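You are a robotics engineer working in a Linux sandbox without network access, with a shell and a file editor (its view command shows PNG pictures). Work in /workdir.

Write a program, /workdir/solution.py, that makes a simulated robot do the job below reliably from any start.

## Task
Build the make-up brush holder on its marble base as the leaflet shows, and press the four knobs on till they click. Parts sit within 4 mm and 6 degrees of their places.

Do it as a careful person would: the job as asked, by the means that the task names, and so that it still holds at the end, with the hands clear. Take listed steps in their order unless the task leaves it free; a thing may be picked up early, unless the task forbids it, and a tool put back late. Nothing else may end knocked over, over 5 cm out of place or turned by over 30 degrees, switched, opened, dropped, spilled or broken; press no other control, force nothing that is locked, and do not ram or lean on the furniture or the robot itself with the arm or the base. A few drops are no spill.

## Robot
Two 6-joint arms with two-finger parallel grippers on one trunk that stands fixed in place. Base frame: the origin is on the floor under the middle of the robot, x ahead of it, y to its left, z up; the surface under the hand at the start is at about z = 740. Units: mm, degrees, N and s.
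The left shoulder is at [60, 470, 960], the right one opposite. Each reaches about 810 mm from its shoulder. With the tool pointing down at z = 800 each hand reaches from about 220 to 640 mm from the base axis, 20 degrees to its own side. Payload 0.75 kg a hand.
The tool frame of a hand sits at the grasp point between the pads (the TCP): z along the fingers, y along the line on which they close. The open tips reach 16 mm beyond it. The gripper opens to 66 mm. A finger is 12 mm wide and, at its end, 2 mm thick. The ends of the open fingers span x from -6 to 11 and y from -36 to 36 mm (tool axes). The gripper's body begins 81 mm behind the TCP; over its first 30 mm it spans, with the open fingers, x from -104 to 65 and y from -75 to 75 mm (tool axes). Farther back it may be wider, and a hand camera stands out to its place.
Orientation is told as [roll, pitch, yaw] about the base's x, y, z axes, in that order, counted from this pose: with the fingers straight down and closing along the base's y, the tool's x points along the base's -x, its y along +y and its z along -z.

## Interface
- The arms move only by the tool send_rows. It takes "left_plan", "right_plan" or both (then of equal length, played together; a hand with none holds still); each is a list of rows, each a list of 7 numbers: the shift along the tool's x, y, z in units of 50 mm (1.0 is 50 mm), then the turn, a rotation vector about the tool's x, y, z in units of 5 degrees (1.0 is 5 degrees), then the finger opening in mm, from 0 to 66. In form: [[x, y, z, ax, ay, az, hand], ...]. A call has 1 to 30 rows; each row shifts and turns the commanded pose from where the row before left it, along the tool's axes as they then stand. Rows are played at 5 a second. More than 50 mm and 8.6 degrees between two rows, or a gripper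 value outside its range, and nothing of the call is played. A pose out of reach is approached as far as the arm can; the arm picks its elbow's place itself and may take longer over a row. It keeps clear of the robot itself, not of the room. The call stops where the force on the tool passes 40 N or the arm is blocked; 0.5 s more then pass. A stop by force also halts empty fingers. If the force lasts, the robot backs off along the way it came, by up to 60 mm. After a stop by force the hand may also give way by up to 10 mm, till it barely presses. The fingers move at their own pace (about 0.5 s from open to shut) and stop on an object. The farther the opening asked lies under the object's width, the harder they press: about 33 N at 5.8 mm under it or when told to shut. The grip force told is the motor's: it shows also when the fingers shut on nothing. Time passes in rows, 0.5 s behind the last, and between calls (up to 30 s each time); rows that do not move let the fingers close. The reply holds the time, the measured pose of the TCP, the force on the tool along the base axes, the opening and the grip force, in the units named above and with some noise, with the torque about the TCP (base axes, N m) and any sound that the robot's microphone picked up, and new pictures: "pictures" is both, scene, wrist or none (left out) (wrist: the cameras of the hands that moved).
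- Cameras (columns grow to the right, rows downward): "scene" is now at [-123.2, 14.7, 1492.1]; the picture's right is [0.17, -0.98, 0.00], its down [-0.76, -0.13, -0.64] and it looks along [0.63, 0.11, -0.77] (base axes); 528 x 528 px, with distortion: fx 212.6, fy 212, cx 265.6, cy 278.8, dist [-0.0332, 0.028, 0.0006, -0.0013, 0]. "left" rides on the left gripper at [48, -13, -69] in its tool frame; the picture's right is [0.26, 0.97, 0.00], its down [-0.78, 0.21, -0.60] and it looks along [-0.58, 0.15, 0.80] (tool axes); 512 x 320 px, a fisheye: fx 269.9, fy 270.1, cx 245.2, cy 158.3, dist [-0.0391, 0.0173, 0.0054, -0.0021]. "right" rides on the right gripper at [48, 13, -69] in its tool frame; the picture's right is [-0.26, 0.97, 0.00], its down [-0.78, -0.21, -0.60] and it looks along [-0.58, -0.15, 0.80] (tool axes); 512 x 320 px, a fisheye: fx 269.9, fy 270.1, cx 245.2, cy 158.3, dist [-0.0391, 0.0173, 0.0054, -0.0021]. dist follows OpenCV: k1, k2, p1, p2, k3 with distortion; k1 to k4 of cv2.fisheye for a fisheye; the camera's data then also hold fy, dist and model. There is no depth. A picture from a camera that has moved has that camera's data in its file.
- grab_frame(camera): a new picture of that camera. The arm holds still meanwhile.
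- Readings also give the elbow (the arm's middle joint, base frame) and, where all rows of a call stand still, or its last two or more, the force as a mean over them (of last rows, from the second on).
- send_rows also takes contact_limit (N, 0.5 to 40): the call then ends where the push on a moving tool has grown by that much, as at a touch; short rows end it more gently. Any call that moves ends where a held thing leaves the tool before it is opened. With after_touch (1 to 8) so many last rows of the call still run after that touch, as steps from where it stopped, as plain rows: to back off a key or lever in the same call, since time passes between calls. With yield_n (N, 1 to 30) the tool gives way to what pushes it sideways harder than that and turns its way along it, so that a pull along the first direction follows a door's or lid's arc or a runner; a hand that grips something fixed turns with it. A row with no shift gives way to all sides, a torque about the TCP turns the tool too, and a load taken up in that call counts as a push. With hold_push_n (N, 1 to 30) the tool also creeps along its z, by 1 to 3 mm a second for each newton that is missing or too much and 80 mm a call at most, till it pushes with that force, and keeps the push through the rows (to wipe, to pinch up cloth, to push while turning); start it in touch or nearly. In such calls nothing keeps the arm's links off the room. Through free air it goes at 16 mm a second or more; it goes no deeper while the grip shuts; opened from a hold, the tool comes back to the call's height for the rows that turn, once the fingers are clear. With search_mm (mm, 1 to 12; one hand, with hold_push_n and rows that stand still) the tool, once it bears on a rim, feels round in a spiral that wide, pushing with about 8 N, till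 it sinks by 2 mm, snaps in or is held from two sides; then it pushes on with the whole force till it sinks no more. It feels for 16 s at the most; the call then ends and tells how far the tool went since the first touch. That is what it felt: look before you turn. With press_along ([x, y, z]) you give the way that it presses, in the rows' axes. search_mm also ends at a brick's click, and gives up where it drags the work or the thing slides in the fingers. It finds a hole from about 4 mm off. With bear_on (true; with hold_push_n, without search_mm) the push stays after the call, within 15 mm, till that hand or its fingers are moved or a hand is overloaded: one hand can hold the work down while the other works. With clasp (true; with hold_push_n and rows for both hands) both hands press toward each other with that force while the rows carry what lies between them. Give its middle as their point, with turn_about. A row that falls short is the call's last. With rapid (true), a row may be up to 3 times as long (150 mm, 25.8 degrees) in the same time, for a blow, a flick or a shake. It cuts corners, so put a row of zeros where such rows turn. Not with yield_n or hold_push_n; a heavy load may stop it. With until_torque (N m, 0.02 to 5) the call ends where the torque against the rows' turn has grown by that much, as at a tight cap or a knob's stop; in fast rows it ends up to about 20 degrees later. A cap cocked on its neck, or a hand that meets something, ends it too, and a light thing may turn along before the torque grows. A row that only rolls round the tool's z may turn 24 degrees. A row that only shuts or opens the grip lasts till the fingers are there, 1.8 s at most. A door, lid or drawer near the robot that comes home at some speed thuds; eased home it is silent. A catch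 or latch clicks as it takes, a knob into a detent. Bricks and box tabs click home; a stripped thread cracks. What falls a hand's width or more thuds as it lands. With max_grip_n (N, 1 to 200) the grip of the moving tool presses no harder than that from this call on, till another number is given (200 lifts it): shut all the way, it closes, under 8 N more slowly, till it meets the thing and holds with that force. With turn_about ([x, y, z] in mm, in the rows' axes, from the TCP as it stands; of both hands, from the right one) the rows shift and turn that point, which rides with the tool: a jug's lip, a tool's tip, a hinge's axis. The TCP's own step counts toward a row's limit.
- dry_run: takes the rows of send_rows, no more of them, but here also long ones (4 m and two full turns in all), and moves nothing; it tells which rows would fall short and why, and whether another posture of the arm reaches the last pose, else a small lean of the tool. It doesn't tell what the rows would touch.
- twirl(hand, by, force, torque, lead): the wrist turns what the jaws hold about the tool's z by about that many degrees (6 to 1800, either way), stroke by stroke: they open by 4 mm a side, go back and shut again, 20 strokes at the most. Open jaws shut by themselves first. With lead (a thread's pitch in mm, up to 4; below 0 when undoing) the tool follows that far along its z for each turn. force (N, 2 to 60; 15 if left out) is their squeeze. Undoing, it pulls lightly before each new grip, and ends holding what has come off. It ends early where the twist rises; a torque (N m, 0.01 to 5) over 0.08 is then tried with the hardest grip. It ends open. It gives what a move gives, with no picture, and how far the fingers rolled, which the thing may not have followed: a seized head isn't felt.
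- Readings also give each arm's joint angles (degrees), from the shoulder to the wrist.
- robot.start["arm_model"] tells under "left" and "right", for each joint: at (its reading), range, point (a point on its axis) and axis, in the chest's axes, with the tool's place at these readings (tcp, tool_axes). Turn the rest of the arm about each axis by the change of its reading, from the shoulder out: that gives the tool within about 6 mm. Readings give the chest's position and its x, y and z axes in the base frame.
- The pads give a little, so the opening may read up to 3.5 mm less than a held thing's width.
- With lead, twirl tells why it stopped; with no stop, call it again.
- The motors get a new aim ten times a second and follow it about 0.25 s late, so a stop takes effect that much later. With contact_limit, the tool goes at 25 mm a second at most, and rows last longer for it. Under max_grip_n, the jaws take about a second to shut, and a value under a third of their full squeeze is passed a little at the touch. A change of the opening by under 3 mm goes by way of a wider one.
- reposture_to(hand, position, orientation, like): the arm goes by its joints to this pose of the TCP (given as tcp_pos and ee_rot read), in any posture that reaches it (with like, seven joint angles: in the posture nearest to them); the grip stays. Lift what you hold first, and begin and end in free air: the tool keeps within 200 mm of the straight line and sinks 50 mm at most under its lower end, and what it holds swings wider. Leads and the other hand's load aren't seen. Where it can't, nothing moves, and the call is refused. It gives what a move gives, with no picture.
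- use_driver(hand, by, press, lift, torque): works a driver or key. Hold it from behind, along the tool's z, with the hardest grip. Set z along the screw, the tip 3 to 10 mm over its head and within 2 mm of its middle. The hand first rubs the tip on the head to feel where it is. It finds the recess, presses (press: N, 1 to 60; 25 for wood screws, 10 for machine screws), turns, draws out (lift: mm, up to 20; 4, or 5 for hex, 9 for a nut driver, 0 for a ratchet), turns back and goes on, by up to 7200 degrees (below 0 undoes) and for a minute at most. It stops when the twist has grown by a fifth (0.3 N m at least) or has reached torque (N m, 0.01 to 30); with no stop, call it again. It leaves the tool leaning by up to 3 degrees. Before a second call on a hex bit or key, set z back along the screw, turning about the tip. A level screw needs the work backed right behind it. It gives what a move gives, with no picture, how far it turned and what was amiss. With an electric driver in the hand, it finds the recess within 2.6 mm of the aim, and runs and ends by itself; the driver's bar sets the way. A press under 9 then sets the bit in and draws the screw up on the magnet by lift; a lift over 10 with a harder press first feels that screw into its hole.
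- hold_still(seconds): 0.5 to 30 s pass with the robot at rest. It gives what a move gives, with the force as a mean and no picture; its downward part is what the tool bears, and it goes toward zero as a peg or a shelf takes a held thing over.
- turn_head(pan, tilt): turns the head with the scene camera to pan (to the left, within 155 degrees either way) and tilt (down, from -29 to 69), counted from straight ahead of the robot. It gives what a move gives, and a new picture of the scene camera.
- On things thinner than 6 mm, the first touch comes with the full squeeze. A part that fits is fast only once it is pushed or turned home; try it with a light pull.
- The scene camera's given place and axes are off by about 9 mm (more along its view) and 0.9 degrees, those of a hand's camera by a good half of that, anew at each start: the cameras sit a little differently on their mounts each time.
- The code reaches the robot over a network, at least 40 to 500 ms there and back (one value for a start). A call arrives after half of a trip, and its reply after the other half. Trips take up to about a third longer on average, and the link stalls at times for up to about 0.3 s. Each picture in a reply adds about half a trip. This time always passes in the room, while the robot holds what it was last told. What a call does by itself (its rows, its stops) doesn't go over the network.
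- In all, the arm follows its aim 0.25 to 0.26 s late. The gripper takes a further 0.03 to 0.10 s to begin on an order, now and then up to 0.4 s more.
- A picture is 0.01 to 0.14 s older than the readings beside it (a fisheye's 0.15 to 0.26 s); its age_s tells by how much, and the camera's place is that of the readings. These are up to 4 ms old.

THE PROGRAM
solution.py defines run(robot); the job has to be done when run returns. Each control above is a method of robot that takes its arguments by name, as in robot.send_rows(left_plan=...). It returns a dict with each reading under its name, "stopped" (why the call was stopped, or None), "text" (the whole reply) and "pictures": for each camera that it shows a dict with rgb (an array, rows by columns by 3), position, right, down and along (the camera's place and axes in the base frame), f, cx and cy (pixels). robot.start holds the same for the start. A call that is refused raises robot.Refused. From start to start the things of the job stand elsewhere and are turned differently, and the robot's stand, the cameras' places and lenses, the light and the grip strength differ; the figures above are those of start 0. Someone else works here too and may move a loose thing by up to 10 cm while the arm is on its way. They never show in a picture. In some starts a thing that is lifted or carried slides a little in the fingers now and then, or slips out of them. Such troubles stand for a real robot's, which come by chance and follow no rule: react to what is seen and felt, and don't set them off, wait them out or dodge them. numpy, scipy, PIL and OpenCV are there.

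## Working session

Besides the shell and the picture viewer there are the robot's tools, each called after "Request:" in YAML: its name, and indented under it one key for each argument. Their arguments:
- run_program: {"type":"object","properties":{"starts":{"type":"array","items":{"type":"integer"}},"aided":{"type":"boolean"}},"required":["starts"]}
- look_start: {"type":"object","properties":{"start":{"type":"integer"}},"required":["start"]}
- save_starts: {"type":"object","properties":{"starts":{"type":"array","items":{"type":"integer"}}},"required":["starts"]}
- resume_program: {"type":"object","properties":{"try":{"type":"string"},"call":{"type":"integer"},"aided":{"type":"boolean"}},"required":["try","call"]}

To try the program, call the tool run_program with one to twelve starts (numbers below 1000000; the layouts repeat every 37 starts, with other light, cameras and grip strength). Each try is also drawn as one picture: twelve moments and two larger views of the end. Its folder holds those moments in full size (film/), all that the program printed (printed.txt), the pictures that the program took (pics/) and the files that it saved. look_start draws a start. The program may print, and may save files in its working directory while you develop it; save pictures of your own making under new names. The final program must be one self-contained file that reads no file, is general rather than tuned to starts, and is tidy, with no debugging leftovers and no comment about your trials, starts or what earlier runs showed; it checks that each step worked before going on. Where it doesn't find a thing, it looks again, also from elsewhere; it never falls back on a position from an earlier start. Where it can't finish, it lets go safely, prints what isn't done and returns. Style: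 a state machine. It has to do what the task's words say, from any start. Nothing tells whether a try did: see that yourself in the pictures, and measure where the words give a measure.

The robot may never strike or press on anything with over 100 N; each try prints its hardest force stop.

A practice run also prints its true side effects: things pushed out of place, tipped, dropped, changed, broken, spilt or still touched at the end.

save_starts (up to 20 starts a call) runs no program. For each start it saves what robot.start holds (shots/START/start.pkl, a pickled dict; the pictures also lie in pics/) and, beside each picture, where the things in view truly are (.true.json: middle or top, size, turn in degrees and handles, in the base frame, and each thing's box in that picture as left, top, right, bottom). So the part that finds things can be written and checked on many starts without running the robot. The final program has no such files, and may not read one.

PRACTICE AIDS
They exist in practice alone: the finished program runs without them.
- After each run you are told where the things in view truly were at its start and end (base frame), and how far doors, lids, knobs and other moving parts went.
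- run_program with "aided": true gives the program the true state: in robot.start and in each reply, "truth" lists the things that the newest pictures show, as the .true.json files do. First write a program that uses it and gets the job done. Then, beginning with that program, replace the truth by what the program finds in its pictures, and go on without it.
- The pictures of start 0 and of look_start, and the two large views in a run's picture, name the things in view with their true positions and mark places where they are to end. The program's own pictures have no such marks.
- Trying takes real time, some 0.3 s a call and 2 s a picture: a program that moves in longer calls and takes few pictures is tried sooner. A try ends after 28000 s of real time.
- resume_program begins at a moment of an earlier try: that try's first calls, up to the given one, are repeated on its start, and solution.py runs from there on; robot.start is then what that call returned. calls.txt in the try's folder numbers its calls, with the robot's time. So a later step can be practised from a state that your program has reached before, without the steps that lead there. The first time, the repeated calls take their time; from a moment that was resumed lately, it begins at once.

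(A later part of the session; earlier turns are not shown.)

```bash
cd /workdir; cat src/g_fit.py; cat tmp/dbg.py tmp/s.py tmp/sub.py dev/build.py
```

```text
# ---------------------------------------------------------------- seating a part

REST_LEAN = 19.0  # how far the white divider can lean in its groove
RAMP = 30.0  # how far the teal divider is tilted to catch it
BASE_DOUBTS = [(k, k, 0, 0, 0, k) for k in (0.3, 2.5, 7.0)]
LEAN_DOUBTS = [(0.1, 0.1, 0.1, 0.5, 0.5, 0.2), (0.3, 0.3, 0.5, 2.0, 2.0, 0.6)]
SEAT_DOUBTS = {WHITE: [(0.2, 0.2, 0.2, k, 0.1, 0.2) for k in (1.0, 5.0)],
               FRAME: [(k, k, 0.3 * k, 0.2 * k, 0.2 * k, 0.4 * k) for k in (0.5, 2.5)],
               KNOB: [(k, k, k, 0, 0, 0) for k in (0.6, 2.0)]}


def confirm_base(views, base):
    if not confirm(views, base, [guess(base, doubt) for doubt in BASE_DOUBTS], need=0.42):
        raise Gone(base)


def confirm_seated(views, part):
    """Finds how a part stands in its seat; the white divider alone can lean far to either side."""
    doubts = SEAT_DOUBTS.get(part.kind, LEAN_DOUBTS)
    guesses = [guess(part, doubt) for doubt in doubts]
    if part.kind is WHITE:
        guesses += [guess(part, doubts[-1], shift=frame(R=turn([lean, 0, 0]))) for lean in (-22, 22)]
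    return confirm(views, part, guesses)


def at_seat(kind, X):
    """Whether a part at this pose in its seat's frame is all the way down."""
    low, high = kind.shape.span()
    foot = apply(X, corners_of(low, high * (1, 1, 0)))
    return foot[:, 2].max() < kind.slack and norm(X[:2, 3]) < 4 and lean_of(X) < 6


def corner_pose(corner, tilt, inset, height):
    """A part tilted so that the given corner is lowest, and drawn back from that corner's walls."""
    sign = np.sign(corner[:2])
    return frame((*(-sign * inset), height)) @ about(corner, (-sign[1] * tilt[1], sign[0] * tilt[0], 0))


def stray(attempt):
    """After the first attempts, each aims a little beside the place where the seat was seen."""
    return (attempt > 1) * 1.3 * np.array([np.cos(2.4 * attempt), np.sin(2.4 * attempt), 0])


class Fitter:
    """Brings the part in a hand into its seat. Poses are those of the part, in the seat's frame."""

    def __init__(self, hand, base, seat, mates, sights):
        self.hand, self.base, self.seat, self.mates, self.sights = hand, base, seat, mates, sights
        self.rig, self.part, self.kind, self.watcher = hand.rig, hand.load, hand.load.kind, hand.rig.other(hand)
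        self.attempts = 0

    def world(self):
        return self.base.pose() @ self.seat

    def tool(self, X):
        return self.world() @ X @ inverse(self.part.local)

    def pose(self, body=None):
        return inverse(self.world()) @ (body or self.part).pose()

    def height(self, point=(0, 0, 0)):
        return apply(self.pose(), point)[2]

    def over(self, mate, height):
        """The place on the seat's floor under a point of a mate's axis."""
        return apply(self.pose(mate), (0, 0, height)) * (1, 1, 0)

    def held_end(self):
        return np.sign(inverse(self.part.local)[0, 3])

    def engaged(self):
        return norm(self.pose()[:2, 3]) < 45 and self.height() < self.kind.entry + 20

    def towards_arm(self, axis):
        """1 if this axis of the seat points to the arm's shoulder, else -1."""
        return 1 if apply(inverse(self.world()), self.hand.chain.shoulder)[axis] > 0 else -1

    def seated(self):
        return at_seat(self.kind, self.pose())

    def watch(self, shun=None):
        """Sets the other hand to see the seat from the side that this hand's camera cannot judge."""
        poses = [self.tool(raised(self.kind.entry + 12)), self.tool(np.eye(4))]
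        if self.kind is TEAL:
            poses.append(self.tool(astride(white_lean(self), 85, RAMP * np.sign(white_lean(self)), 0)))

        def merit(eye):
            across = abs(unit((eye - self.world()[:3, 3])[:2]) @ unit(poses[1][:2, 1]))
            return -2 * abs(across - 0.8) - (0 if shun is None else 4 * (norm(eye - shun) < 70))

        go_look(self.watcher, apply(self.world(), self.sights), 160, 38, poses, merit)

    def look(self, slide=0.3):
        """Finds the base, the part in the fingers and its mates with both hands' cameras."""
        views = self.rig.look(self.watcher, self.hand)
        confirm_base(views, self.base)
        slides = [(k, 0.1, k, 0.2, k + 0.2, 0.2) for k in (slide, 3.0, 8.0)]
        guesses = [guess(self.part, doubt, self.hand.pose()) for doubt in slides] + [self.hand.chain.loosen]
        if self.kind is POST:
            guesses += [guess(self.part, slides[1], self.hand.pose(), raised(-drop)) for drop in (12, 24)]
        if confirm(views[::-1], self.part, guesses, enough=0.62 if self.kind is POST else 0.52) is False:
            raise Gone(self.part)
        for mate in self.mates:
            if confirm_seated(views, mate) is False and self.kind is TEAL and self.height() > 70:
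                raise Gone(mate)

    def hover(self, X, point=(0, 0, 0), slack=0.8):
        self.hand.glide(self.tool(X), step=8)
        self.hand.settle(self.tool(X), apply(self.part.local, point), (slack, 1.2), tries=4)

    def press(self, *poses, step=1.5, push=(0, 0, 0)):
        self.hand.glide(*map(self.tool, poses), step=step, push=self.world()[:3, :3] @ push, free=False)

    def trace(self, poses):
        """Goes through the poses, one a row."""
        self.hand.play([self.hand.angles(self.tool(X)) for X in poses], free=False)

    def lift(self, height):
        self.press(raised(height - self.height()) @ self.pose(), step=4)

    def drag(self, X, corner, way, depth):
        """Pushes a corner that rests on a rim ever harder towards its place in pose X. True if it dropped in.

        Each push goes sideways first and down afterwards, since the joints' friction differs for the two.
        """
        rim = self.height(corner)
        X = raised(rim - apply(X, corner)[2]) @ X
        for force in (0.5, 1.1, 1.8, 2.6):
            self.press(X, step=9, push=force * unit(way) - 1.5 * UP)
            if self.height(corner) > rim - 1.6:
                self.press(raised(-depth) @ X, step=9, push=force * unit(way))
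            if self.height(corner) < rim - 1.6:
                return True
            if (apply(self.pose(), corner) - apply(X, corner)) @ unit(way) > 2.5:
                break
        return False

    def find_slot(self, slot, corner, tilt, inset, aside):
        """Rests the low corner of a rolled plate beside a slot and draws it across. True if it dropped in."""
        def pose(offset, height):
            return slot @ corner_pose(corner, (tilt, 8), np.array([inset, offset]), height)

        self.hover(pose(aside, 2.5), corner, 1.0)
        self.press(pose(aside, -2))
        return self.drag(pose(0, 0), corner, corner[1] * slot[:3, 1], 3.2)


def seat_white(f, attempt):
    """One end goes into the groove and slides home; then the other end comes down."""
    end = np.array([38.5 * f.held_end(), 0, 0])
    if f.height() < GROOVE_DEPTH + 2:
        f.lift(GROOVE_DEPTH + 6)
    if not f.find_slot(raised(GROOVE_DEPTH), end + (0, PLATE_HALF * (-1) ** attempt, 0), 4, 3, 2.3 + attempt // 2 % 2):
        return False
    f.press(corner_pose(end, (4, 0), -1, -0.5), corner_pose(end, (0, 0), -1, -2), step=2, push=0.6 * unit(end))
    f.press(raised(-3))
    return True


def lean_white(f):
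    """The white divider cannot stand by itself: it is leant as far as its groove allows, so that it does not topple."""
    way = -f.towards_arm(1)
    f.press(frame(R=turn([way * (REST_LEAN - 3), 0, 0])) @ raised(-2), step=4)
    return frame(R=turn([way * REST_LEAN, 0, 0]))


def white_lean(f):
    return np.degrees(np.arcsin(f.over(f.mates[0], 80)[0] / 80))


def astride(lean, height, tilt, aside, off=0.0):
    """The teal divider, tilted, with the mouth of its slot at a height on a leaning white one."""
    return frame(R=turn([0, lean, 0])) @ frame((off, aside, height), turn([0, tilt - lean, 0]))


def catch_white(f, attempt):
    """The tilted lower edge is a ramp along which the white divider's top slides into the slot. True if it did."""
    way, aside = np.sign(white_lean(f)), 5.0 * f.towards_arm(1)
    off = -way * (2.0, 0.7, 3.0)[attempt % 3]
    f.hover(astride(white_lean(f), 87, way * RAMP, 2.6 * aside, off), slack=3.7)
    f.look()
    f.hover(astride(white_lean(f), 84, way * RAMP, 2.6 * aside, off), slack=0.7)
    f.press(astride(white_lean(f), 78.5, way * RAMP, 2.6 * aside, off))
    f.press(astride(way * 5, 77, way * RAMP, aside), step=2)
    f.press(astride(way * 5, 75, way * 5, aside), step=5)
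    caught = norm(f.pose()[[0, 2], 3]) < 77.7
    lean = 0 if caught else way * REST_LEAN
    if caught:
        f.press(astride(way * 3, 66, way * 3, aside), astride(0, 44, 0, aside), step=3)
    else:
        f.press(astride(lean, 78.5, lean, aside), astride(lean, 87, lean, aside), step=2)
    white, = f.mates
    white.put(f.base, f.seat @ frame(R=turn([0, lean, 0])) @ inverse(f.seat) @ white.seat, SEAT_DOUBTS[WHITE][0])
    return caught


def seat_teal(f, attempt):
    """Its slot takes the white divider by the top edge and stands it up; then the slots meet, and down it goes."""
    if f.height() > 60:
        if not catch_white(f, attempt):
            return False
        f.look()
    if f.height() > 37:
        if not f.find_slot(raised(40), np.array([0, -PLATE_HALF * f.towards_arm(1), 40]), 0, 0, 1.8 + attempt % 3):
            return False
        f.press(raised(32), step=2)
        f.press(raised(9), step=3)
    end = np.array([38.5 * f.held_end(), 0, 0])
    for swing in (0, 1.5, 2.5):
        def pose(inset, height, tilt, k):
            return frame(yaw=swing * np.sin(0.75 * k)) @ corner_pose(end, (tilt, 0), inset, height)

        f.press(pose(0.5, GROOVE_DEPTH + 1, 1, 0))
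        steps = np.linspace(0, 1, 14 if swing else 5)[1:]
        f.trace([pose(0.5, 4 - 5 * t, 1, 17 * t) for t in steps] + [pose(-0.5, -1 - 2 * t, 1 - t, 17 * t) for t in steps])
        f.press(raised(-4))
        if f.seated():
            return True
    return False


def seat_post(f, attempt):
    """The lowest corner goes in first and slides into the socket's corner; then the post is stood up."""
    wrist = unit(apply(inverse(f.world()), backed(f.hand.pose(), Chain.HAND)[:3, 3])[:2])
    things = f.rig.obstacles(f.part)

    def merit(corner):
        T = f.tool(corner_pose(corner, (6, 6), 0, SOCKET_DEPTH))
        return corner[:2] @ wrist + 2 * min(ease(f.hand, T), 8) + 3 * min(room(f.hand, T, f.hand.width, things), 4)

    corner = sorted(square(POST_HALF, 0, (POST_HALF,)), key=merit, reverse=True)[attempt % 3 == 2]

    def pose(inset, height, tilt=6):
        return frame(stray(attempt)) @ corner_pose(corner, (tilt, tilt), inset, SOCKET_DEPTH + height)

    if f.height() < SOCKET_DEPTH + 2:
        f.lift(SOCKET_DEPTH + 5)
    f.hover(pose(3.2, 3), corner, 1.0)
    f.press(pose(3.2, -3.5))
    if not f.drag(pose(-0.5, 0), corner, corner, 4) and f.height(corner) > SOCKET_DEPTH - 3.5:
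        return False
    f.press(pose(-1.2, -8, 3), step=2, push=0.6 * unit(corner))
    f.press(raised(3), raised(-2.5), step=2)
    return True


def seat_pane(f, attempt):
    """One corner goes into a post's groove, then the other; then the pane slides down."""
    end = np.array([39.5 * f.held_end(), 0, 0])

    def tops():
        return sorted((f.over(post, POST_BODY) for post in f.mates), key=lambda top: top[0])

    def mouth():
        first, second = tops()
        return frame((first + second) / 2 + POST_TOP * UP, yaw=bearing(second - first))

    def pose(inset, height, tilt, yaw=0.0):
        return mouth() @ about(end, (0, 0, yaw)) @ corner_pose(end, (tilt, 0), inset, height)

    if f.height() < POST_TOP + 3:
        f.lift(POST_TOP + 6)
    if f.height() > POST_TOP + 12:
        f.hover(pose(0.3, 21, 0), end, 1.0)
        f.hover(pose(0.7, 3, 3), end, 1.0)
        f.look()
    if attempt % 3 < 2:
        f.hover(pose(0.7, 2.5, 3), end, 0.5)
        f.press(pose(0.7, -4.5, 3))
    else:
        f.find_slot(mouth(), end + (0, PLATE_HALF * (-1) ** attempt, 0), 3, 0.7, 1.8)
    if f.height(end) > POST_TOP - 1.8:
        return False
    for yaw in (0, 0.7, -0.7):
        f.press(pose(-0.6, -4, 3, yaw), pose(-0.6, -6.5, 0, yaw), step=1)
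        if f.height() < POST_TOP - 3:
            break
        f.press(pose(0, -4, 4.5))
    else:
        return False
    f.press(raised(62), step=3)
    f.look()
    if norm(np.subtract(*tops())) > 2 * PITCH + 2.6:
        return False
    for height in (44, 26, 10, -3):
        f.press(raised(height), step=4.5)
        if f.height() > max(height, 0) + 5:
            return False
    return True


def slip_over(f, pins, attempt):
    """Lowers a part with holes onto pins whose middle is given by a function. True if it went on."""
    entry = f.kind.entry
    if f.height() < entry + 2:
        f.lift(entry + 4)
    if not attempt:
        f.hover(frame(pins() + (entry + 3) * UP), slack=1.2)
        f.look()
    middle = pins() + stray(attempt)
    f.hover(frame(middle + (entry + 3) * UP), slack=0.7)
    f.press(frame(middle + (entry - 7) * UP))
    if f.height() > entry - 4:
        f.trace([frame(middle + (k / 9 * np.cos(k), k / 9 * np.sin(k), entry - 7)) for k in range(19)])
    if f.height() > entry - 4:
        return False
    f.press(frame(pins() - 3 * UP), step=2)
    return True


def seat_frame(f, attempt):
    return slip_over(f, lambda: np.mean([f.over(post, POST_HEIGHT) for post in f.mates], 0), attempt)


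def clicked(rig):
    return rig.sounds.rfind("snap") > rig.sounds.rfind("pop")


def seat_knob(f, attempt):
    """The knob goes over the pin that stands out of the frame, and is pressed till it clicks."""
    def pin():
        holes = apply(f.pose(f.mates[0]), square(PITCH, 0, (PITCH,))) * (1, 1, 0)
        return min(holes, key=norm)

    if clicked(f.rig) or slip_over(f, pin, attempt):
        for force in (3, 6, 10, 15):
            if not clicked(f.rig):
                f.press(frame(pin() - 3 * UP), push=-force * UP)
    return clicked(f.rig)


ROUTINES = {WHITE: seat_white, TEAL: seat_teal, POST: seat_post, PANE: seat_pane, FRAME: seat_frame, KNOB: seat_knob}
import pickle,time,sys,types,io,os,traceback
np.set_printoptions(precision=1,suppress=True,linewidth=200)
LOG=[];ROBOT=[None];CALL0=[0];DRY=[0];NV=[0]
_F=open('log.txt','w')
def note(*a):print(*a,file=_F,flush=True)
def ncall():return CALL0[0]+len(LOG)+DRY[0]
def now():return '[%d %.0fs]'%(ncall(),LOG[-1]['reply']['t'] if LOG else 0)
_call=Rig.call
def _logged(self,name,**a):
    r=_call(self,name,**a)
    LOG.append(dict(n=ncall()+1,name=name,args=a,reply={k:v for k,v in r.items() if k!='pictures'},aim={h.side:h.aim for h in self.hands},pose={h.side:h.pose() for h in self.hands}))
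    if r.get('heard') or r['stopped']:note(now(),'HEARD',r.get('heard'),'STOP',r['stopped'])
    for h in self.hands:
        if h.load and r[h.side+'_gripper_force']<12:note(now(),'WEAK',h.load.name,r[h.side+'_gripper_force'],h.width,h.pose()[:3,3])
    return r
Rig.call=_logged
class _P(pickle.Pickler):
    def persistent_id(self,o):
        if o is ROBOT[0]:return 'robot'
        if isinstance(o,type) and o.__module__==__name__:return 'c:'+o.__name__
        if isinstance(o,Kind):return 'c:'+[k for k in('BASE','WHITE','TEAL','POST','PANE','FRAME','KNOB') if globals()[k] is o][0]
        if isinstance(o,BaseException):return 's:'+str(o)
class _U(pickle.Unpickler):
    def persistent_load(self,i):return ROBOT[0] if i=='robot' else i[2:] if i[0]=='s' else globals()[i[2:]]
def checkpoint(obj,name):
    _P(open('ck_%04d.pkl'%ncall(),'wb')).dump((obj,name,ncall(),NV[0]))
def restore(path):
    obj,name,CALL0[0],NV[0]=_U(open(path,'rb')).load();return obj,name
_can=Hand.can_play
def _cp(self,a):
    DRY[0]+=1;ok=_can(self,a)
    if not ok:note('  dry run refused',self.side,self.chain.forward(a[-1])[:3,3])
    return ok
Hand.can_play=_cp
def variant(tag):
    os.makedirs('/tmp/var',exist_ok=True)
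    for k in range(99):
        try:os.mkdir('/tmp/var/%s_%d'%(tag,k));return k
        except FileExistsError:pass
def draw(view,s=2):
    im=cv2.resize(view.pic['rgb'][...,::-1].copy(),None,fx=s,fy=s,interpolation=cv2.INTER_CUBIC)
    if view.fitted:
        uv,share,sl=view.edges(view.fitted);uv=uv[:,:2]
        for p,sh in zip(uv,share):cv2.circle(im,tuple(int(v) for v in ((p+.5)*s-.5)*16),10,(0,255,0) if sh>0.04 else (255,128,0),-1,cv2.LINE_AA,4)
    cv2.imwrite('v%03d.jpg'%view.nv,im[::-1,::-1])
_look=Rig.look
def _llook(self,*hands):
    vs=_look(self,*hands)
    for v,h in zip(vs,hands):v.nv=NV[0];NV[0]+=1;v.who=h.side[0];v.fitted=[];draw(v)
    return vs
Rig.look=_llook
FITS=[];SEEN=[]
_fit=View.fit
def _lfit(self,bodies,*a,**k):
    ok=_fit(self,bodies,*a,**k)
    if bodies[0].name=='tool':note('calib',ok,'%.2f'%self.support);return ok
    self.fitted+=[b for b in bodies if b not in self.fitted]
    FITS.append('%s%s%.2f/%d'%(self.who,':' if ok else '!',self.support,self.exposed));return ok
View.fit=_lfit
_confirm=confirm
def confirm(views,body,*a,**k):
    FITS.clear();r=_confirm(views,body,*a,**k)
    SEEN.append('%s %s %s;'%(body.name.split()[0][:5],{1:'',False:'ABSENT',None:'hid'}.get(r,'#%s'%r),' '.join(FITS[:45 if len(views)>2 else 6])));SEEN[0]=SEEN[0] if SEEN[0][0]=='v' else 'v%d '%views[0].nv+SEEN[0]
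    for v in views:draw(v)
    return r
def flush():
    if SEEN:note('      ',*SEEN);SEEN.clear()
_locate=locate
def locate(c,body,*a,**k):
    FITS.clear();r=_locate(c,body,*a,**k);draw(c.view);flush();note('   locate v%d'%c.view.nv,body.name,r,*FITS,*((body.place(),round(yaw_of(body.pose()))) if r else ()));return r
def foff(f,p=(0,0,0)):return np.r_[apply(f.pose(),p)-p,turn_of(f.pose()[:3,:3])].round(1)
def logged(cls,name,after):
    old=getattr(cls,name)
    def new(self,*a,**k):
        r=old(self,*a,**k);flush();note(now(),name,*after(self,r,a));return r
    setattr(cls,name,new)
def spread(b,o):
    A=adjoint(inverse(b.pose()))@(b.slope()-o.slope());return np.sqrt(np.maximum(np.diag(A@b.belief.cov@A.T),0))
for _n in('look','hover','press','trace'):logged(Fitter,_n,lambda f,r,a,n=_n:(foff(f),)+((spread(f.part,f.base)[:3],*[twist_of(inverse(m.seat)@m.local) for m in f.mates[:2]]) if n=='look' else ()))
logged(Build,'note_knobs',lambda b,r,a:[k.place()[:2].round() for k in b.loose(KNOB)])
logged(Build,'slide_base',lambda b,r,a:(a[0].side,'goal',a[2][:2,3],round(yaw_of(a[2]))))
logged(Build,'restage',lambda b,r,a:(a[0].name,a[0].place(),round(lean_of(a[0].pose()))))
logged(Build,'study',lambda b,r,a:(b.part.placed,b.part.centre(),'lean',round(lean_of(b.part.pose())),round(bearing(b.part.pose()[:3,2]))))
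logged(Hunt,'find',lambda h,r,a:(h.part.name,r,h.part.centre(),h.part.pose()[:3,2].round(2).tolist()))
_pick=pick
def pick(hand,part,g):
    note(now(),'pick',part.name,hand.side,part.place(),'lean',round(lean_of(part.pose())),'tilt',round(lean_of(g@frame(R=DOWN))));_pick(hand,part,g);flush()
def wrap_state(name):
    old=getattr(Build,name)
    def new(self):
        flush();note(now(),'==',name,*([self.fitter.kind.name,self.fitter.attempts] if name in('seat','release') else []))
        if name in('fetch','carry','recover','place_base','search'):checkpoint(self,name)
        try:r=old(self)
        except Exception as e:flush();note(now(),'TROUBLE',repr(e));raise
        if name=='check':flush();note('   left at',twist_of(inverse(self.part.seat)@self.part.local))
        return r
    setattr(Build,name,new)
for _n in STATES if 'STATES' in globals() else ('wake','survey','place_base','fetch','carry','seat','release','check','recover','search','study','carry_on','change_view','give_up','finish','rescue'):
    if hasattr(Build,_n):wrap_state(_n)
RESUME=None
def run(robot):
    ROBOT[0]=robot
    try:
        if RESUME:
            b,name=restore(RESUME);b.wake=getattr(b,name)
            for h in b.rig.hands:h.read(robot.start)
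        else:b=Build(robot)
        b.run()
    except Exception:flush();note(traceback.format_exc()[-900:]);print('CRASH')
    finally:pickle.dump(LOG,open('log.pkl','wb'));note(now(),'END cpu %.0f'%time.process_time())
import sys,re,glob
# one line per run: attempts per part, troubles
for d in sorted(glob.glob('runs/%s_start*'%sys.argv[1]),key=lambda s:int(s.split('start')[1])):
    out=[];last=None
    for l in open(d+'/log.txt'):
        t=re.match(r'\[(\d+) (\d+)s\] (.*)',l)
        if l.startswith('VARIANT'):out.append(l.strip())
        if 'Traceback' in l or 'Error' in l:out.append('CRASH '+l.strip()[:80])
        if not t:continue
        n,s,r=t.groups();o=None
        if r.startswith('== release'):w=r.split();o={'white':'W','teal':'T','post':'P','pink':'p','top':'F','knob':'K'}[w[2]]+w[-1]
        elif r.startswith('TROUBLE'):o='<%s>'%r[17:-2].replace('the ','')[:44]
        elif r.startswith('WEAK'):o='WEAK'
        elif r.startswith('HEARD') and 'snap' not in r:o=r[:60]
        elif r.startswith('slide_base'):o='slide'
        elif r.startswith('restage'):o='mv'
        elif r.startswith('find'):o='hunt'+('' if 'True' in r else '-')
        elif r.startswith('== search'):o='search'
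        elif r.startswith('study'):o='study:'+r.split('lean')[1].split()[0]+('' if 'True' in r else '-')
        elif r.startswith('DROP'):o=r[:20]
        elif r.startswith('END'):o='END %ss'%s
        if o and o==last and o[0] in '<W' and len(o)>3:out[-1]+='+'
        elif o:out.append(o+('@'+n if o[0] in '<H' or o=='WEAK' else ''));last=o
    print(d[5:],' '.join(out))
def sub(path,a,b):
    path='/workdir/'+path;s=open(path).read();assert s.count(a)>=1,(path,a);open(path,'w').write(s.replace(a,b,1))
def cut(path,a,b,new):
    path='/workdir/'+path;s=open(path).read();i=s.index(a);j=s.index(b,i) if b else len(s);open(path,'w').write(s[:i]+new+s[j:])
import sys,glob
parts=sorted(glob.glob('/workdir/src/*.py'))
s=''.join(open(p).read() for p in parts)
open('/workdir/dev/core.py','w').write(s)
if len(sys.argv)>1:
    open('/workdir/solution.py','w').write(s+''.join('\n\n'+open(p).read() for p in sys.argv[1:] if p!='final'))
```

```bash
cd /workdir; cat src/a_geom.py src/b_shapes.py; cat tmp/ck.py tmp/x_drop.py
```

```text
"""Builds the make-up brush holder: dividers, posts, panes, frame and knobs on the marble base."""
import heapq
import itertools

import cv2
import numpy as np
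from scipy.spatial import ConvexHull
from scipy.spatial.transform import Rotation

# ---------------------------------------------------------------- geometry

TABLE_Z = 740.0
DOWN = np.diag([-1.0, 1.0, -1.0])
UP = np.array([0.0, 0.0, 1.0])
RAD = np.pi / 180


def turn(vec):
    """Rotation matrix of a rotation vector in degrees."""
    return cv2.Rodrigues(np.asarray(vec, float) * RAD)[0]


def turn_of(R):
    """Rotation vector, in degrees, of a rotation matrix."""
    return Rotation.from_matrix(R).as_rotvec(degrees=True)


def frame(pos=(0, 0, 0), R=None, yaw=0.0):
    T = np.eye(4)
    T[:3, :3] = turn([0, 0, yaw]) if R is None else R
    T[:3, 3] = pos
    return T


def inverse(T):
    return frame(-T[:3, :3].T @ T[:3, 3], T[:3, :3].T)


def apply(T, points):
    return np.asarray(points, float) @ T[:3, :3].T + T[:3, 3]


def twist(v):
    return frame(v[:3], turn(v[3:6]))


def twist_of(T):
    return np.r_[T[:3, 3], turn_of(T[:3, :3])]


def shifted(T, d):
    return frame(T[:3, 3] + d, T[:3, :3])


def about(point, vec):
    """A turn about a point."""
    return frame(point, turn(vec)) @ frame(-np.asarray(point, float))


def raised(height):
    return frame((0, 0, height))


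def gap(A, B):
    """Shift and turn, along the world's axes, that take pose A to pose B."""
    return np.r_[B[:3, 3] - A[:3, 3], turn_of(B[:3, :3] @ A[:3, :3].T)]


def nudged(T, v):
    return frame(T[:3, 3] + v[:3], turn(v[3:6]) @ T[:3, :3])


def adjoint(T):
    """Maps a small twist in the frame T (mm, degrees) to the outer frame."""
    R, A = T[:3, :3], np.zeros((6, 6))
    A[:3, :3] = A[3:, 3:] = R
    A[:3, 3:] = np.cross(T[:3, 3], R.T).T * RAD
    return A


def norm(v):
    return float(np.linalg.norm(v))


def unit(v):
    v = np.asarray(v, float)
    return v / (np.linalg.norm(v, axis=-1, keepdims=True) + 1e-12)


def wrap(angle, period=360.0):
    return (angle + period / 2) % period - period / 2


def yaw_of(T):
    return np.degrees(np.arctan2(T[1, 0] - T[0, 1], T[0, 0] + T[1, 1]))


def lean_of(T):
    return np.degrees(np.arccos(np.clip(T[2, 2], -1, 1)))


def bearing(v):
    return np.degrees(np.arctan2(v[1], v[0]))


def hand_axes(heading, tilt=0.0):
    """Tool pointing down, its camera looking along heading, the fingers tilted that way."""
    return turn([0, 0, heading]) @ turn([0, -tilt, 0]) @ DOWN


def read_pose(reply, side):
    R = Rotation.from_euler("xyz", reply[side + "_ee_rot"], degrees=True).as_matrix()
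    return frame(reply[side + "_tcp_pos"], R @ DOWN)


def camera_pose(pic):
    u, _, v = np.linalg.svd(np.c_[pic["right"], pic["down"], pic["along"]])
    return frame(pic["position"], u @ v)


def project(pic, P):
    """Pixels of points given in the camera's frame."""
    k = pic["dist"]
    if pic["model"] == "fisheye":
        r = np.hypot(P[..., 0], P[..., 1]) + 1e-9
        t = np.minimum(np.arctan2(r, P[..., 2]), 1.6)
        s = t * t
        d = t * (1 + s * (k[0] + s * (k[1] + s * (k[2] + s * k[3])))) / r
        x, y = d * P[..., 0], d * P[..., 1]
    else:
        z = np.maximum(P[..., 2], 1e-3)
        a, b = P[..., 0] / z, P[..., 1] / z
        s = np.minimum(a * a + b * b, 4.0)
        d = 1 + s * (k[0] + s * (k[1] + s * k[4]))
        x = a * d + 2 * k[2] * a * b + k[3] * (s + 2 * a * a)
        y = b * d + 2 * k[3] * a * b + k[2] * (s + 2 * b * b)
    return np.stack([pic["f"] * x + pic["cx"], pic["fy"] * y + pic["cy"]], -1)


def rays(pic, uv):
    """Unit rays, in the camera's frame, through pixels."""
    K = np.array([[pic["f"], 0, pic["cx"]], [0, pic["fy"], pic["cy"]], [0, 0, 1.0]])
    uv = np.asarray(uv, float).reshape(-1, 1, 2)
    undo = cv2.fisheye.undistortPoints if pic["model"] == "fisheye" else cv2.undistortPoints
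    xy = undo(uv, K, np.asarray(pic["dist"], float)).reshape(-1, 2)
    return unit(np.c_[xy, np.ones(len(xy))])


def sample(image, uv, nearest=False, border=0):
    uv = uv.astype(np.float32)
    mode = cv2.INTER_NEAREST if nearest else cv2.INTER_LINEAR
    return cv2.remap(image, uv[..., 0], uv[..., 1], mode, borderValue=border)


# ---------------------------------------------------------------- shapes of the parts

# How the logarithm of (red, green, blue) changes on stepping off a material.
OFF_GOLD = (0.0, -0.7, 0.7)
OFF_PINK = (-0.5, 1.0, -0.5)
OFF_TEAL = (0.8, -0.8, 0.0)
OFF_PEARL = (0.3, -0.25, -0.35)
OFF_WHITE = (0.5, -0.05, -0.5)
OFF_GREY = (0.9, 0.0, -0.9)
OFF_BLACK = (0.6, 0.3, 0.0)
DARKER = (-0.33, -0.33, -0.33)
ANY = (0.0, 0.0, 0.0)

GOLD, PINK, GREEN, GREY, PALE, WOOD = range(6)  # the colours that are told apart

BASE_HALF, BASE_HEIGHT = 60.0, 17.0
PITCH, SOCKET_HALF, SOCKET_DEPTH = 44.0, 8.2, 11.5
GROOVE_HALF, GROOVE_WIDTH, GROOVE_DEPTH = 38.9, 3.8, 4.0
POST_HALF, POST_BODY, POST_HEIGHT, PIN_RADIUS = 7.85, 95.0, 112.0, 2.9
PLATE_HALF = 1.5
PANE_SIZE, DIVIDER_SIZE = (79.0, 83.0), (77.0, 80.0)
FRAME_HALF, FRAME_INNER, FRAME_HEIGHT, HOLE_RADIUS = 54.0, 37.0, 6.0, 3.4
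KNOB_RADIUS, KNOB_HEIGHT = 8.8, 17.7


class Shape:
    """Edge points and dots of colour of a thing, with the boxes that it fills."""

    def __init__(self, colour):
        self.colour = colour
        self.rows = np.zeros((0, 20))  # point, tangent, two face normals, two contrasts, share, step
        self.dots = np.zeros((0, 5))  # point, colour, weight
        self.boxes = []
        self.profile = None

    def edge(self, a, b, n1, n2, crease=ANY, rim=None, step=3.0, margin=1.0, worth=None):
        """A straight edge between two faces; crease is the contrast from the first to the second."""
        a, b = np.array(a, float), np.array(b, float)
        length = norm(b - a)
        count = max(1, int((length - 2 * margin) / step) + 1)
        along = np.linspace(margin, length - margin, count) if count > 1 else np.array([length / 2])
        worth = min(count, 1 + length / 30) if worth is None else worth
        rest = np.r_[unit(b - a), n1, n2, self.colour if rim is None else rim, crease, worth / count, step]
        points = a + np.outer(along, unit(b - a))
        self.rows = np.r_[self.rows, np.c_[points, np.tile(rest, (count, 1))]]

    def loop(self, corners, z, facing=1, trim=1.0, **options):
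        """The edges round a level face; corners run anticlockwise round the solid."""
        for a, b in zip(corners, np.roll(corners, -1, 0)):
            out = unit([b[1] - a[1], a[0] - b[0], 0])
            self.edge((*a, z), (*b, z), (0, 0, facing), out, margin=trim, **options)

    def ring(self, centre, radius, z, facing=1, hole=False, count=12, worth=3.0, **options):
        angles = np.arange(count) * 2 * np.pi / count * (-1 if hole else 1)
        corners = np.c_[np.cos(angles), np.sin(angles)] * radius / np.cos(np.pi / count) + centre
        self.loop(corners, z, facing, worth=worth / count, step=9.0, trim=0.0, **options)

    def box(self, low, high):
        self.boxes.append((low, high))

    def paint(self, points, tint, weight=1.0):
        """Points that show a colour; with a weight below 0, points that do not."""
        self.dots = np.r_[self.dots, np.c_[points, np.tile((tint, weight / len(points)), (len(points), 1))]]

    def cloud(self):
        """A few points that span the part."""
        return self.rows[::1 + len(self.rows) // 90, :3]

    def span(self):
        boxes = np.array(self.boxes, float)
        return boxes[:, 0].min(0), boxes[:, 1].max(0)

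    def filling(self, rng, count):
        """Random points inside the part, most of them near its faces."""
        boxes = np.array(self.boxes, float)
        sizes = np.sqrt(np.prod(boxes[:, 1] - boxes[:, 0], axis=1))
        low, high = np.moveaxis(rng.choice(boxes, count, p=sizes / sizes.sum()), 1, 0)
        return low + 1 + (high - low - 2) * rng.beta(0.5, 0.5, (count, 3))

    def seen_from(self, eye):
        """Rows of point, tangent, outward direction, contrast, share, step and a mark for rims."""
        r = self.rows
        view = eye - r[:, :3]
        first, second = (view * r[:, 6:9]).sum(1) > 0, (view * r[:, 9:12]).sum(1) > 0
        rim = (first ^ second)[:, None]
        out = np.where(rim, r[:, 6:9] + r[:, 9:12], r[:, 9:12] - r[:, 6:9])
        rows = np.c_[r[:, :6], out, np.where(rim, r[:, 12:15], r[:, 15:18]), r[:, 18:20], rim][first | second]
        return rows if self.profile is None else np.r_[rows, self.round_rim(eye)]

    def round_rim(self, eye):
        """The outline of the turned portion, whose profile holds radius, height and slope."""
        radius, z, slope = self.profile.T
        out_r, out_z = np.cos(slope * RAD), np.sin(slope * RAD)
        c = (out_r * radius + out_z * (z - eye[2])) / (out_r * norm(eye[:2]) + 1e-9)
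        keep = np.tile(abs(c) < 1, 2)
        swing = np.arccos(np.clip(c, -1, 1))
        phi = np.arctan2(eye[1], eye[0]) + np.r_[swing, -swing]
        radial = np.c_[np.cos(phi), np.sin(phi)]
        points = np.c_[radial * np.tile(radius, 2)[:, None], np.tile(z, 2)]
        normal = np.c_[radial * np.tile(out_r, 2)[:, None], np.tile(out_z, 2)]
        rest = np.tile(np.r_[self.colour, 0.3, 1.5, 1.0], (len(phi), 1))
        return np.c_[points, unit(np.cross(normal, eye - points)), normal, rest][keep]


def rectangle(half_x, half_y, centre=(0, 0)):
    return np.array([(-half_x, -half_y), (half_x, -half_y), (half_x, half_y), (-half_x, half_y)]) + centre


def square(half, z, stops):
    """Points on the four sides of a level square."""
    side = np.array([(half, y, z) for y in stops])
    return np.concatenate([side @ turn([0, 0, 90 * k]).T for k in range(4)])


CORNERS = rectangle(PITCH, PITCH)


def corners_of(low, high):
    return np.array([(x, y, z) for x in (low[0], high[0]) for y in (low[1], high[1]) for z in (low[2], high[2])])


def base_shape():
    """Origin in the middle of the top face."""
    s = Shape(OFF_GREY)
    s.loop(rectangle(BASE_HALF, BASE_HALF), 0, trim=6.0, step=4.0, crease=DARKER)
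    for corner in CORNERS:
        s.loop(rectangle(SOCKET_HALF, SOCKET_HALF, corner)[::-1], 0, crease=DARKER, rim=DARKER, step=2.5)
    w, n = GROOVE_WIDTH / 2, GROOVE_HALF
    arm = np.array([(w, -w, 0), (n, -w, 0), (n, w, 0)])
    cross = np.concatenate([arm @ turn([0, 0, 90 * k]).T for k in range(4)])[::-1, :2]
    s.loop(cross, 0, crease=DARKER, rim=DARKER, trim=1.5)
    s.box((-BASE_HALF + 1, -BASE_HALF + 1, -BASE_HEIGHT), (BASE_HALF - 1, BASE_HALF - 1, 0))
    s.paint(np.r_[square(55, 0, (-28, 0, 28, 55)), square(22, 0, (22,))], PALE, 1.0)
    s.paint(square(67, 0, (-50, -25, 0, 25, 50)), PALE, -0.8)
    s.paint(square(PITCH, 0, (PITCH,)), PALE, -0.2)
    return s


def plate_shape(size, colour, tint, slot=None):
    """Origin in the middle of the lower edge, x along it; slot gives the heights of the cut."""
    s = Shape(colour)
    w, h, t = size[0] / 2, size[1], PLATE_HALF
    spans = [(-w, w)] if slot is None else [(-w, -4.0), (4.0, w)]
    for y in (-1, 1):
        for x in (-1, 1):
            s.edge((x * w, y * t, 0), (x * w, y * t, h), (0, y, 0), (x, 0, 0), margin=2.5)
            if slot:
                s.edge((x * 1.9, y * t, slot[0]), (x * 1.9, y * t, slot[1]), (0, y, 0), (-x, 0, 0), margin=5.0)
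        for a, b in spans:
            s.edge((a, y * t, h), (b, y * t, h), (0, y, 0), (0, 0, 1), margin=2.5)
            s.edge((a, y * t, 0), (b, y * t, 0), (0, y, 0), (0, 0, -1), margin=2.5)
    for x in (-1, 1):
        s.edge((x * w, -t, h), (x * w, t, h), (x, 0, 0), (0, 0, 1), worth=0.5)
    if slot is None:
        s.box((-w, -t, 0), (w, t, h))
    else:
        s.box((-w, -t, 0), (-1.9, t, h))
        s.box((1.9, -t, 0), (w, t, h))
        s.box((-3, -t, slot[1] % h), (3, t, slot[0] or h))
    s.paint([(x, 0, z) for x in (7 - w, 10, w - 7) for z in (h - 30, h - 6)], tint)
    return s


def post_shape():
    """Origin in the middle of the foot."""
    s = Shape(OFF_GOLD)
    a, g, top = POST_HALF, 2.0, POST_BODY
    for k in range(4):
        R = turn([0, 0, 90 * k])
        x, y = R[:, 0], R[:, 1]
        s.edge(a * (x + y), a * (x + y) + top * UP, x, y, margin=3.0)
        for side in (-1, 1):
            lip = a * x + side * g * y
            s.edge(lip, lip + top * UP, x, -side * y, crease=DARKER, rim=DARKER, margin=4.0, step=4.0, worth=2)
            for z, facing in ((0, -UP), (top, UP)):
                s.edge(lip + z * UP, a * (x + side * y) + z * UP, x, facing, step=1.5, margin=1.4, worth=0.7)
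    s.profile = np.array([(PIN_RADIUS, top + z, 0) for z in (2, 4, 6, 8, 10, 12)])
    s.ring((0, 0), 1.6, POST_HEIGHT - 0.3, count=6)
    s.box((-a, -a, 0), (a, a, top))
    s.box((-2, -2, top), (2, 2, POST_HEIGHT))
    s.paint([(0, 0, z) for z in (22, 45, 68, 91)], GOLD)
    return s


def frame_shape():
    """Origin in the middle of the underside."""
    s = Shape(OFF_GOLD)
    a, b, h = FRAME_HALF, FRAME_INNER, FRAME_HEIGHT
    for z, facing in ((h, 1), (0, -1)):
        s.loop(rectangle(a, a), z, facing, trim=6.0, step=4.0)
        s.loop(rectangle(b, b)[::-1], z, facing, trim=4.0, step=4.0)
    for corner in CORNERS:
        s.ring(corner, HOLE_RADIUS, h, hole=True, crease=DARKER, rim=DARKER)
    for low, high in (((-a, -a), (a, -b)), ((-a, b), (a, a)), ((-a, -b), (-b, b)), ((b, -b), (a, b))):
        s.box((*low, 0), (*high, h))
    s.paint(square(46, h, (-30, 0, 30)), GOLD, 2.0)
    s.paint(np.r_[square(25, h, (0,)), square(64, h, (-30, 30))], GOLD, -1.0)
    return s


def knob_shape():
    """Origin in the middle of the foot: a cylinder with a cap on it."""
    s = Shape(OFF_PEARL)
    r, neck = KNOB_RADIUS, KNOB_HEIGHT - KNOB_RADIUS
    dome = [(r * np.cos(a * RAD), neck + r * np.sin(a * RAD), a) for a in range(3, 90, 4)]
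    s.profile = np.array([(r, z, 0) for z in np.linspace(2.5, neck - 1, 3)] + dome)
    for angle in range(0, 360, 20):
        out, along = turn([0, 0, angle])[:, :2].T
        for radius, z, first, second, crease, worth in ((r - 1, 0, unit(out - UP), -UP, DARKER, 0.3),
                                                        (r, 1, out, unit(out - UP), ANY, 0.15),
                                                        (r, 10.8, unit(out + 0.3 * UP), out, DARKER, 0.25)):
            middle = radius * out + z * UP
            s.edge(middle - along, middle + along, first, second, crease, worth=worth)
    s.ring((0, 0), 3.0, 0, facing=-1, hole=True, count=8, worth=5.0, crease=DARKER, rim=DARKER)
    s.box((-6, -6, 0), (6, 6, 10))
    s.box((-3, -3, 0), (3, 3, 16))
    s.paint(np.r_[square(3.5, 11, (0,)), [(0, 0, 15)]], PALE, 1.0)
    s.paint(np.r_[square(19, 9, (0,)), square(14, 9, (14,))], PALE, -1.5)
    return s


def block_shape(*boxes):
    """An obstacle that is never fitted."""
    s = Shape(ANY)
    s.boxes = list(boxes)
    return s


def leaflet_shape():
    """A sheet that leans back on an easel; origin in the middle of its foot."""
    s = block_shape(*(((15 * k - 4, -214, 0), (170, 214, 34 * k + 34)) for k in range(8)))
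    lean = turn([0, 25, 0]).T
    for weight, y, z in ((1.0, 202, 9), (-1.0, 220, -12)):
        rim = [(0, v, z) for v in np.linspace(-195, 195, 14)] + [(0, v, h) for v in (-y, y) for h in range(20, 150, 30)]
        s.paint(np.array(rim) @ lean, PALE, weight)
    return s


DECK = block_shape(((-300, -620, 800), (188, 620, 835)))  # the plate that the arms stand on
RACK = block_shape(((-75, -27, 0), (75, 223, 10)), ((-31, -17, 0), (-17, 217, 29)), ((17, -17, 0), (31, 217, 29)))
BOARD = block_shape(((-172, -125, 0), (28, 125, 9)), ((-15, -112, 0), (15, 112, 22)),
                    ((-162, 20, 0), (-38, 30, 21)), ((-162, 80, 0), (-38, 90, 21)))


# One finger: x and z as in the tool's frame, y outward from its tip's inner face.
FINGER_EDGES = (((6.4, 0, 16), (-0.86, 0, 16), (0, -0.5, 1)),
                ((-1.7, 0.25, 13.6), (-23.25, 6.25, -45), (-1, -1, 0.3)),
                ((9.3, 3.1, 14), (17.7, 21.4, -28.2), (1, 1, 0.5)))
FINGER_HULLS = ([(7, 0, 16), (-1, 0, 16), (9, 2.2, 16), (-1, 2.2, 16), (19, 5, -38), (20, 25, -38),
                 (-20, 5, -38), (-20, 25, -38)],
                [(x, y, z) for y in (5, 29) for x, z in ((19, -38), (26, -45), (28, -53), (24, -60), (20, -62),
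                                                         (-26, -62), (-20, -38))],
                [(x, y, z) for x in (-26, 20) for y in (6, 32) for z in (-60, -85)])
BODY_HULLS = ([(x, y, z) for x in (-22, 22) for y in (-75, 75) for z in (-81, -110)],
              [(x, y, z) for x in (-30, 30) for y in (-32, 32) for z in (-81, -230)],
              [(x, y, z) for x in (-106, -30) for y in (-26, 26) for z in (-81, -140)],
              [(x, y, z) for x in (22, 68) for y in (-28, 28) for z in (-58, -100)])


def finger_hulls(width):
    return [(np.array(h) + (0, width / 2, 0)) * (1, side, 1) for h in FINGER_HULLS for side in (-1, 1)]


def fingers_shape(width):
    s = Shape(OFF_BLACK)
    for side in (-1, 1):
        for a, b, out in FINGER_EDGES:
            a, b = ((np.array(p) + (0, width / 2, 0)) * (1, side, 1) for p in (a, b))
            towards = unit(np.array([48, 0, -69]) - (a + b) / 2)
            across = unit(np.cross(b - a, towards))
            across *= np.sign(across @ (np.array(out) * (1, side, 1)))
            s.edge(a, b, 0.2 * across + towards, 0.2 * across - towards, step=2.0, margin=1.8, worth=norm(b - a) / 7)
    return s
import sys,os,glob,pickle;sys.path.insert(0,'/workdir')
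os.chdir('/workdir/tmp')
import solution as S
from solution import *
class Fake:
    Refused=type('Refused',(Exception,),{})
    def dry_run(self,**k):return {'text':'every row is in reach'}
S.ROBOT[0]=Fake()
def load(run,n):
    fs=sorted(glob.glob(f'/workdir/runs/{run}/ck_*.pkl'));f=[f for f in fs if int(f[-8:-4])<=n][-1]
    b,name=S.restore(f);print(f[-11:],name);return b
import json
def replay(b,run,n):
    """sets the hands' readings to those of call n and returns views of that call's pictures"""
    L={e['n']:e for e in pickle.load(open(f'/workdir/runs/{run}/log.pkl','rb'))}
    for h in b.rig.hands:h.read(L[n]['reply'])
    vs=[];num=sorted({int(os.path.basename(f).split('_')[0]) for f in glob.glob(f'/workdir/runs/{run}/pics/*.png')})[1:]
    n=num[[k for k in L if L[k]['args'].get('pictures')=='wrist'].index(n)]
    for h in b.rig.hands:
        p=f'/workdir/runs/{run}/pics/{n:03d}_{h.side}'
        if os.path.exists(p+'.png'):
            pic=json.load(open(p+'.json'));pic['rgb']=cv2.imread(p+'.png')[...,::-1].copy()
            v=View(pic,h.camera,b.rig.obstacles(),b.rig.hulls(h));v.nv=900+len(vs);v.who=h.side[0];v.fitted=[];vs.append(v)
    return vs
def zoom(v,body,name,half=40,s=10):
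    c=v.pixels(apply(body.pose(),body.shape.cloud().mean(0)));x0,y0=(c-half).astype(int)
    im=np.pad(v.pic['rgb'][...,::-1],((half*2,)*2,(half*2,)*2,(0,0)))[y0+2*half:y0+4*half,x0+2*half:x0+4*half]
    im=cv2.resize(im.copy(),None,fx=s,fy=s,interpolation=cv2.INTER_CUBIC)
    m,share,sl=v.edges([body]);off,mer=v.peaks(m,4);uv,n=m[:,:2],m[:,2:4]
    for p,nn,o,m in zip(uv,n,off,mer):
        P=lambda q:tuple(int(a) for a in (q-(x0,y0)+.5)*s)
        cv2.circle(im,P(p),2,(0,255,0),-1)
        for oo,mm in zip(o,m):
            if mm>0.15:cv2.circle(im,P(p+nn*oo),2,(0,0,255) if mm>.5 else (255,0,0),-1)
    cv2.imwrite(name,(255*(im[::-1,::-1]/255.)**.75).astype(np.uint8))
MODE=variant('drop023')
PLAN={0:'P',1:'P',2:'P',3:'P',4:'FK',5:'FK',6:'K',7:'K',8:'K',9:'K',10:'p',11:'W'}[MODE%12]
note('VARIANT',MODE,PLAN)
if PLAN!='W':ORDER[:]=[POST]*4+([PANE]*4+[FRAME] if PLAN=='p' else [FRAME])+[KNOB]*4+[WHITE,TEAL]+([] if PLAN=='p' else [PANE]*4)
DROPPED=[];RNG=np.random.default_rng(MODE)
_pick2=pick
def pick(hand,part,g):
    _pick2(hand,part,g)
    if {POST:'P',FRAME:'F',KNOB:'K',PANE:'p',WHITE:'W',TEAL:'W'}[part.kind] in PLAN and part not in DROPPED:
        if DROPPED or part.kind is KNOB:
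            hand.glide(about(hand.pose()[:3,3],np.r_[RNG.normal(0,16 if part.kind is KNOB else 4,2),0])@shifted(hand.pose(),np.r_[RNG.normal(0,5,2),0]))
        DROPPED.append(part);note(now(),'DROP',part.name)
        hand.rig.call('send_rows',pictures='none',**{hand.side+'_plan':[[0.]*6+[float(hand.width+6)]]*2+[[0.]*7]*3})
        raise Trouble('the part slipped')
_fetch=Build.fetch
def fetch(self):
    n=sum(p.seat is not None for p in self.parts)
    return self.finish if n>={'P':4,'p':8,'W':2}.get(PLAN,9) else _fetch(self)
Build.fetch=fetch
```

```bash
cd /workdir; ls runs | tail -14; grep -n "^\[21[0-9] \|^\[20[5-9] " runs/023_start14/log.txt | cut -c1-200 | head -30; cat tmp/t24.py | head -40; cat tmp/t6.py; python tmp/s.py 023 | cut -c1-420
```

```text
021_start8
022_start3
023_start10
023_start12
023_start13
023_start14
023_start15
023_start17
023_start18
023_start2
023_start3
023_start4
023_start6
023_start8
120:[207 346s] DROP post
121:[208 348s] TROUBLE Trouble('the part slipped')
122:[208 348s] == recover
123:[208 348s] == carry_on
124:[213 353s] HEARD None STOP stopped in row 2 (right hand): the force on the tool passed its limit at 40 N (the readings are from after the stop); the commanded pose is now the measured one
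125:[213 353s] TROUBLE Trouble('the right arm was stopped: stopped in row 2 (right hand): the force on the tool passed its limit at 40 N (the readings are from after the stop); the commanded pose is n
126:[213 353s] == recover
127:[213 353s] == carry_on
from fr import *
from plot import plot
ims=[]
for run,side in(('019_start10','right'),('019_start11','right')):
    D=track(run,side)
    for j in(1,2,4):
        S=[[],[],[]]
        for x in D:
            p=x['path'][:,j];last=p[-1]-p[max(0,len(p)-4)]
            k=2 if abs(x['dq'][j])<0.12 else 0 if x['dq'][j]>0 else 1
            y=x['c'][j]-x['q'][j]+({1:.15*x['loads'][0],2:.1*x['loads'][1]}.get(j,0))
            S[k].append((x['n'],y/(0.11*abs(x['loads'][0])) if j==1 else y))
        ims.append(plot([tuple(np.array(s).T) for s in S],1400,200,f'{run} j{j+1} red:+ green:- blue:still',True))
cv2.imwrite('m.png',np.vstack(ims))
from ck import *
run=sys.argv[1];side=sys.argv[2]
LG={e['n']:e for e in pickle.load(open(f'/workdir/runs/{run}/log.pkl','rb'))}
for n in range(int(sys.argv[3]),int(sys.argv[4])+1):
    if n in LG:
        e=LG[n];r=e['reply'];T=read_pose(r,side)
        print(n,T[:3,3],'aim-read',gap(T,e['aim'][side]),'F',np.array(r[side+'_ft_force']),'q',np.array(r[side+'_joint angles']),r[side+'_width'],r['text'][:60].replace('\n','|') if 'reach' in r['text'] else '')
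023_start2 VARIANT 6 K DROP knob <part slipped>@26 <no place from which left hand can look>@29++++++ END 50s
023_start3 VARIANT 2 P < marble base is not where it should be>@21 slide DROP post <part slipped>@51 search P1 DROP post <part slipped>@104 search hunt hunt < post is not where it should be>@121 search hunt hunt P1 DROP post <part slipped>@176 search hunt- <top frame was not found>@189 search hunt hunt P1 DROP post <part slipped>@243 search hunt- <top frame was not found>@256 search hunt- <top frame was not found>@26
023_start4 VARIANT 11 W mv slide DROP white divider <part slipped>@56 search hunt hunt- <pink pane was not found>@69 search hunt- <pink pane was not found>@79 search hunt hunt- <pink pane was not found>@89 search hunt- <pink pane was not found>@99 search hunt hunt- <pink pane was not found>@109 search hunt- <pink pane was not found>@119 search hunt- <pink pane was not found>@129 END 247s
023_start6 VARIANT 0 P <knob may lie on its side>@19 study:1 slide DROP post <part slipped>@55 search hunt P1 DROP post <part slipped>@106 search hunt DROP post <part slipped>@129 search hunt- <post was not found>@141 search hunt- <top frame was not found>@151 search hunt- <top frame was not found>@160 search hunt hunt- <post was not found>@170 search hunt hunt hunt- <post was not found>@179 search hunt- <top frame w
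023_start8 VARIANT 5 FK DROP knob <part slipped>@28 study:90 mv slide P1 P1 P1 slide P1 DROP top frame <part slipped>@216 search F1 < knob is not where it should be>@264 DROP knob <part slipped>@279 study:90 K1 DROP knob <part slipped>@334 study:90 K1 DROP knob <part slipped>@385 study:90 K1 < knob is not where it should be>@434 K1 END 806s
023_start10 VARIANT 7 K slide P1 P1 P1 P1 <top frame slipped>@152 HEARD None STOP stopped in row 1 (right hand): the held thin@153 <right arm was stopped: stopped in row 1 (rig>@153 search F1 < knob is not where it should be>@192 DROP knob <part slipped>@207 study:0 DROP knob <part slipped>@236 study:90 K1 K1 DROP knob <part slipped>@324 study:90 K1 < knob is not where it should be>@386+ DROP knob <part slipped>@437 
023_start12 VARIANT 9 K DROP knob <part slipped>@29 study:0 slide P1 P1 P1 P1 F1 < knob is not where it should be>@208 DROP knob <part slipped>@226 study:0 study:0 study:0 < knob is not where it should be>@381 <knob may lie on its side>@390 study:3 < knob is not where it should be>@405 <knob may lie on its side>@414 END 634s
023_start13 VARIANT 3 P slide DROP post <part slipped>@41 search P2 DROP post <part slipped>@105 search hunt P2 DROP post <part slipped>@167 search hunt DROP post <part slipped>@190 search hunt <post or its seat is out of reach>@202 search <post or its seat is out of reach>@211 search <post or its seat is out of reach>@218 END 352s
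023_start14 VARIANT 1 P mv slide DROP post <part slipped>@72 search P1 DROP post <part slipped>@122 search P1 DROP post <part slipped>@174 search hunt- <post was not found>@187 search hunt DROP post <part slipped>@208 HEARD None STOP stopped in row 2 (right hand): the force on @213 <right arm was stopped: stopped in row 2 (rig>@213 < post is not where it should be>@228 search hunt mv P7 HEARD thud STOP None@361 < pos
023_start15 VARIANT 10 p slide P1 P2 P1 P1 DROP pink pane <part slipped>@166 search hunt- <white divider was not found>@179 search hunt p3 DROP pink pane <part slipped>@248 search hunt- <white divider was not found>@260 search hunt- <white divider was not found>@269 search hunt- <white divider was not found>@279 search hunt- <white divider was not found>@288 search hunt- <white divider was not found>@298 search hunt-
023_start17 VARIANT 8 K DROP knob <part slipped>@26 <no place from which right hand can look>@33++++++ END 71s
023_start18 VARIANT 4 FK slide P2 P1 P1 P1 DROP top frame <part slipped>@173 search F1 <knob may lie on its side>@219 study:1 DROP knob <part slipped>@239 study:0 DROP knob <part slipped>@267 study:90 K1 K1 DROP knob <part slipped>@345 study:0 study:0 study:0 HEARD pop STOP None@563 study:0 K1 DROP knob <part slipped>@618 study:90 HEARD pop, pop STOP None@655 K2 HEARD thud STOP None@667 < knob is not where it should 
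```

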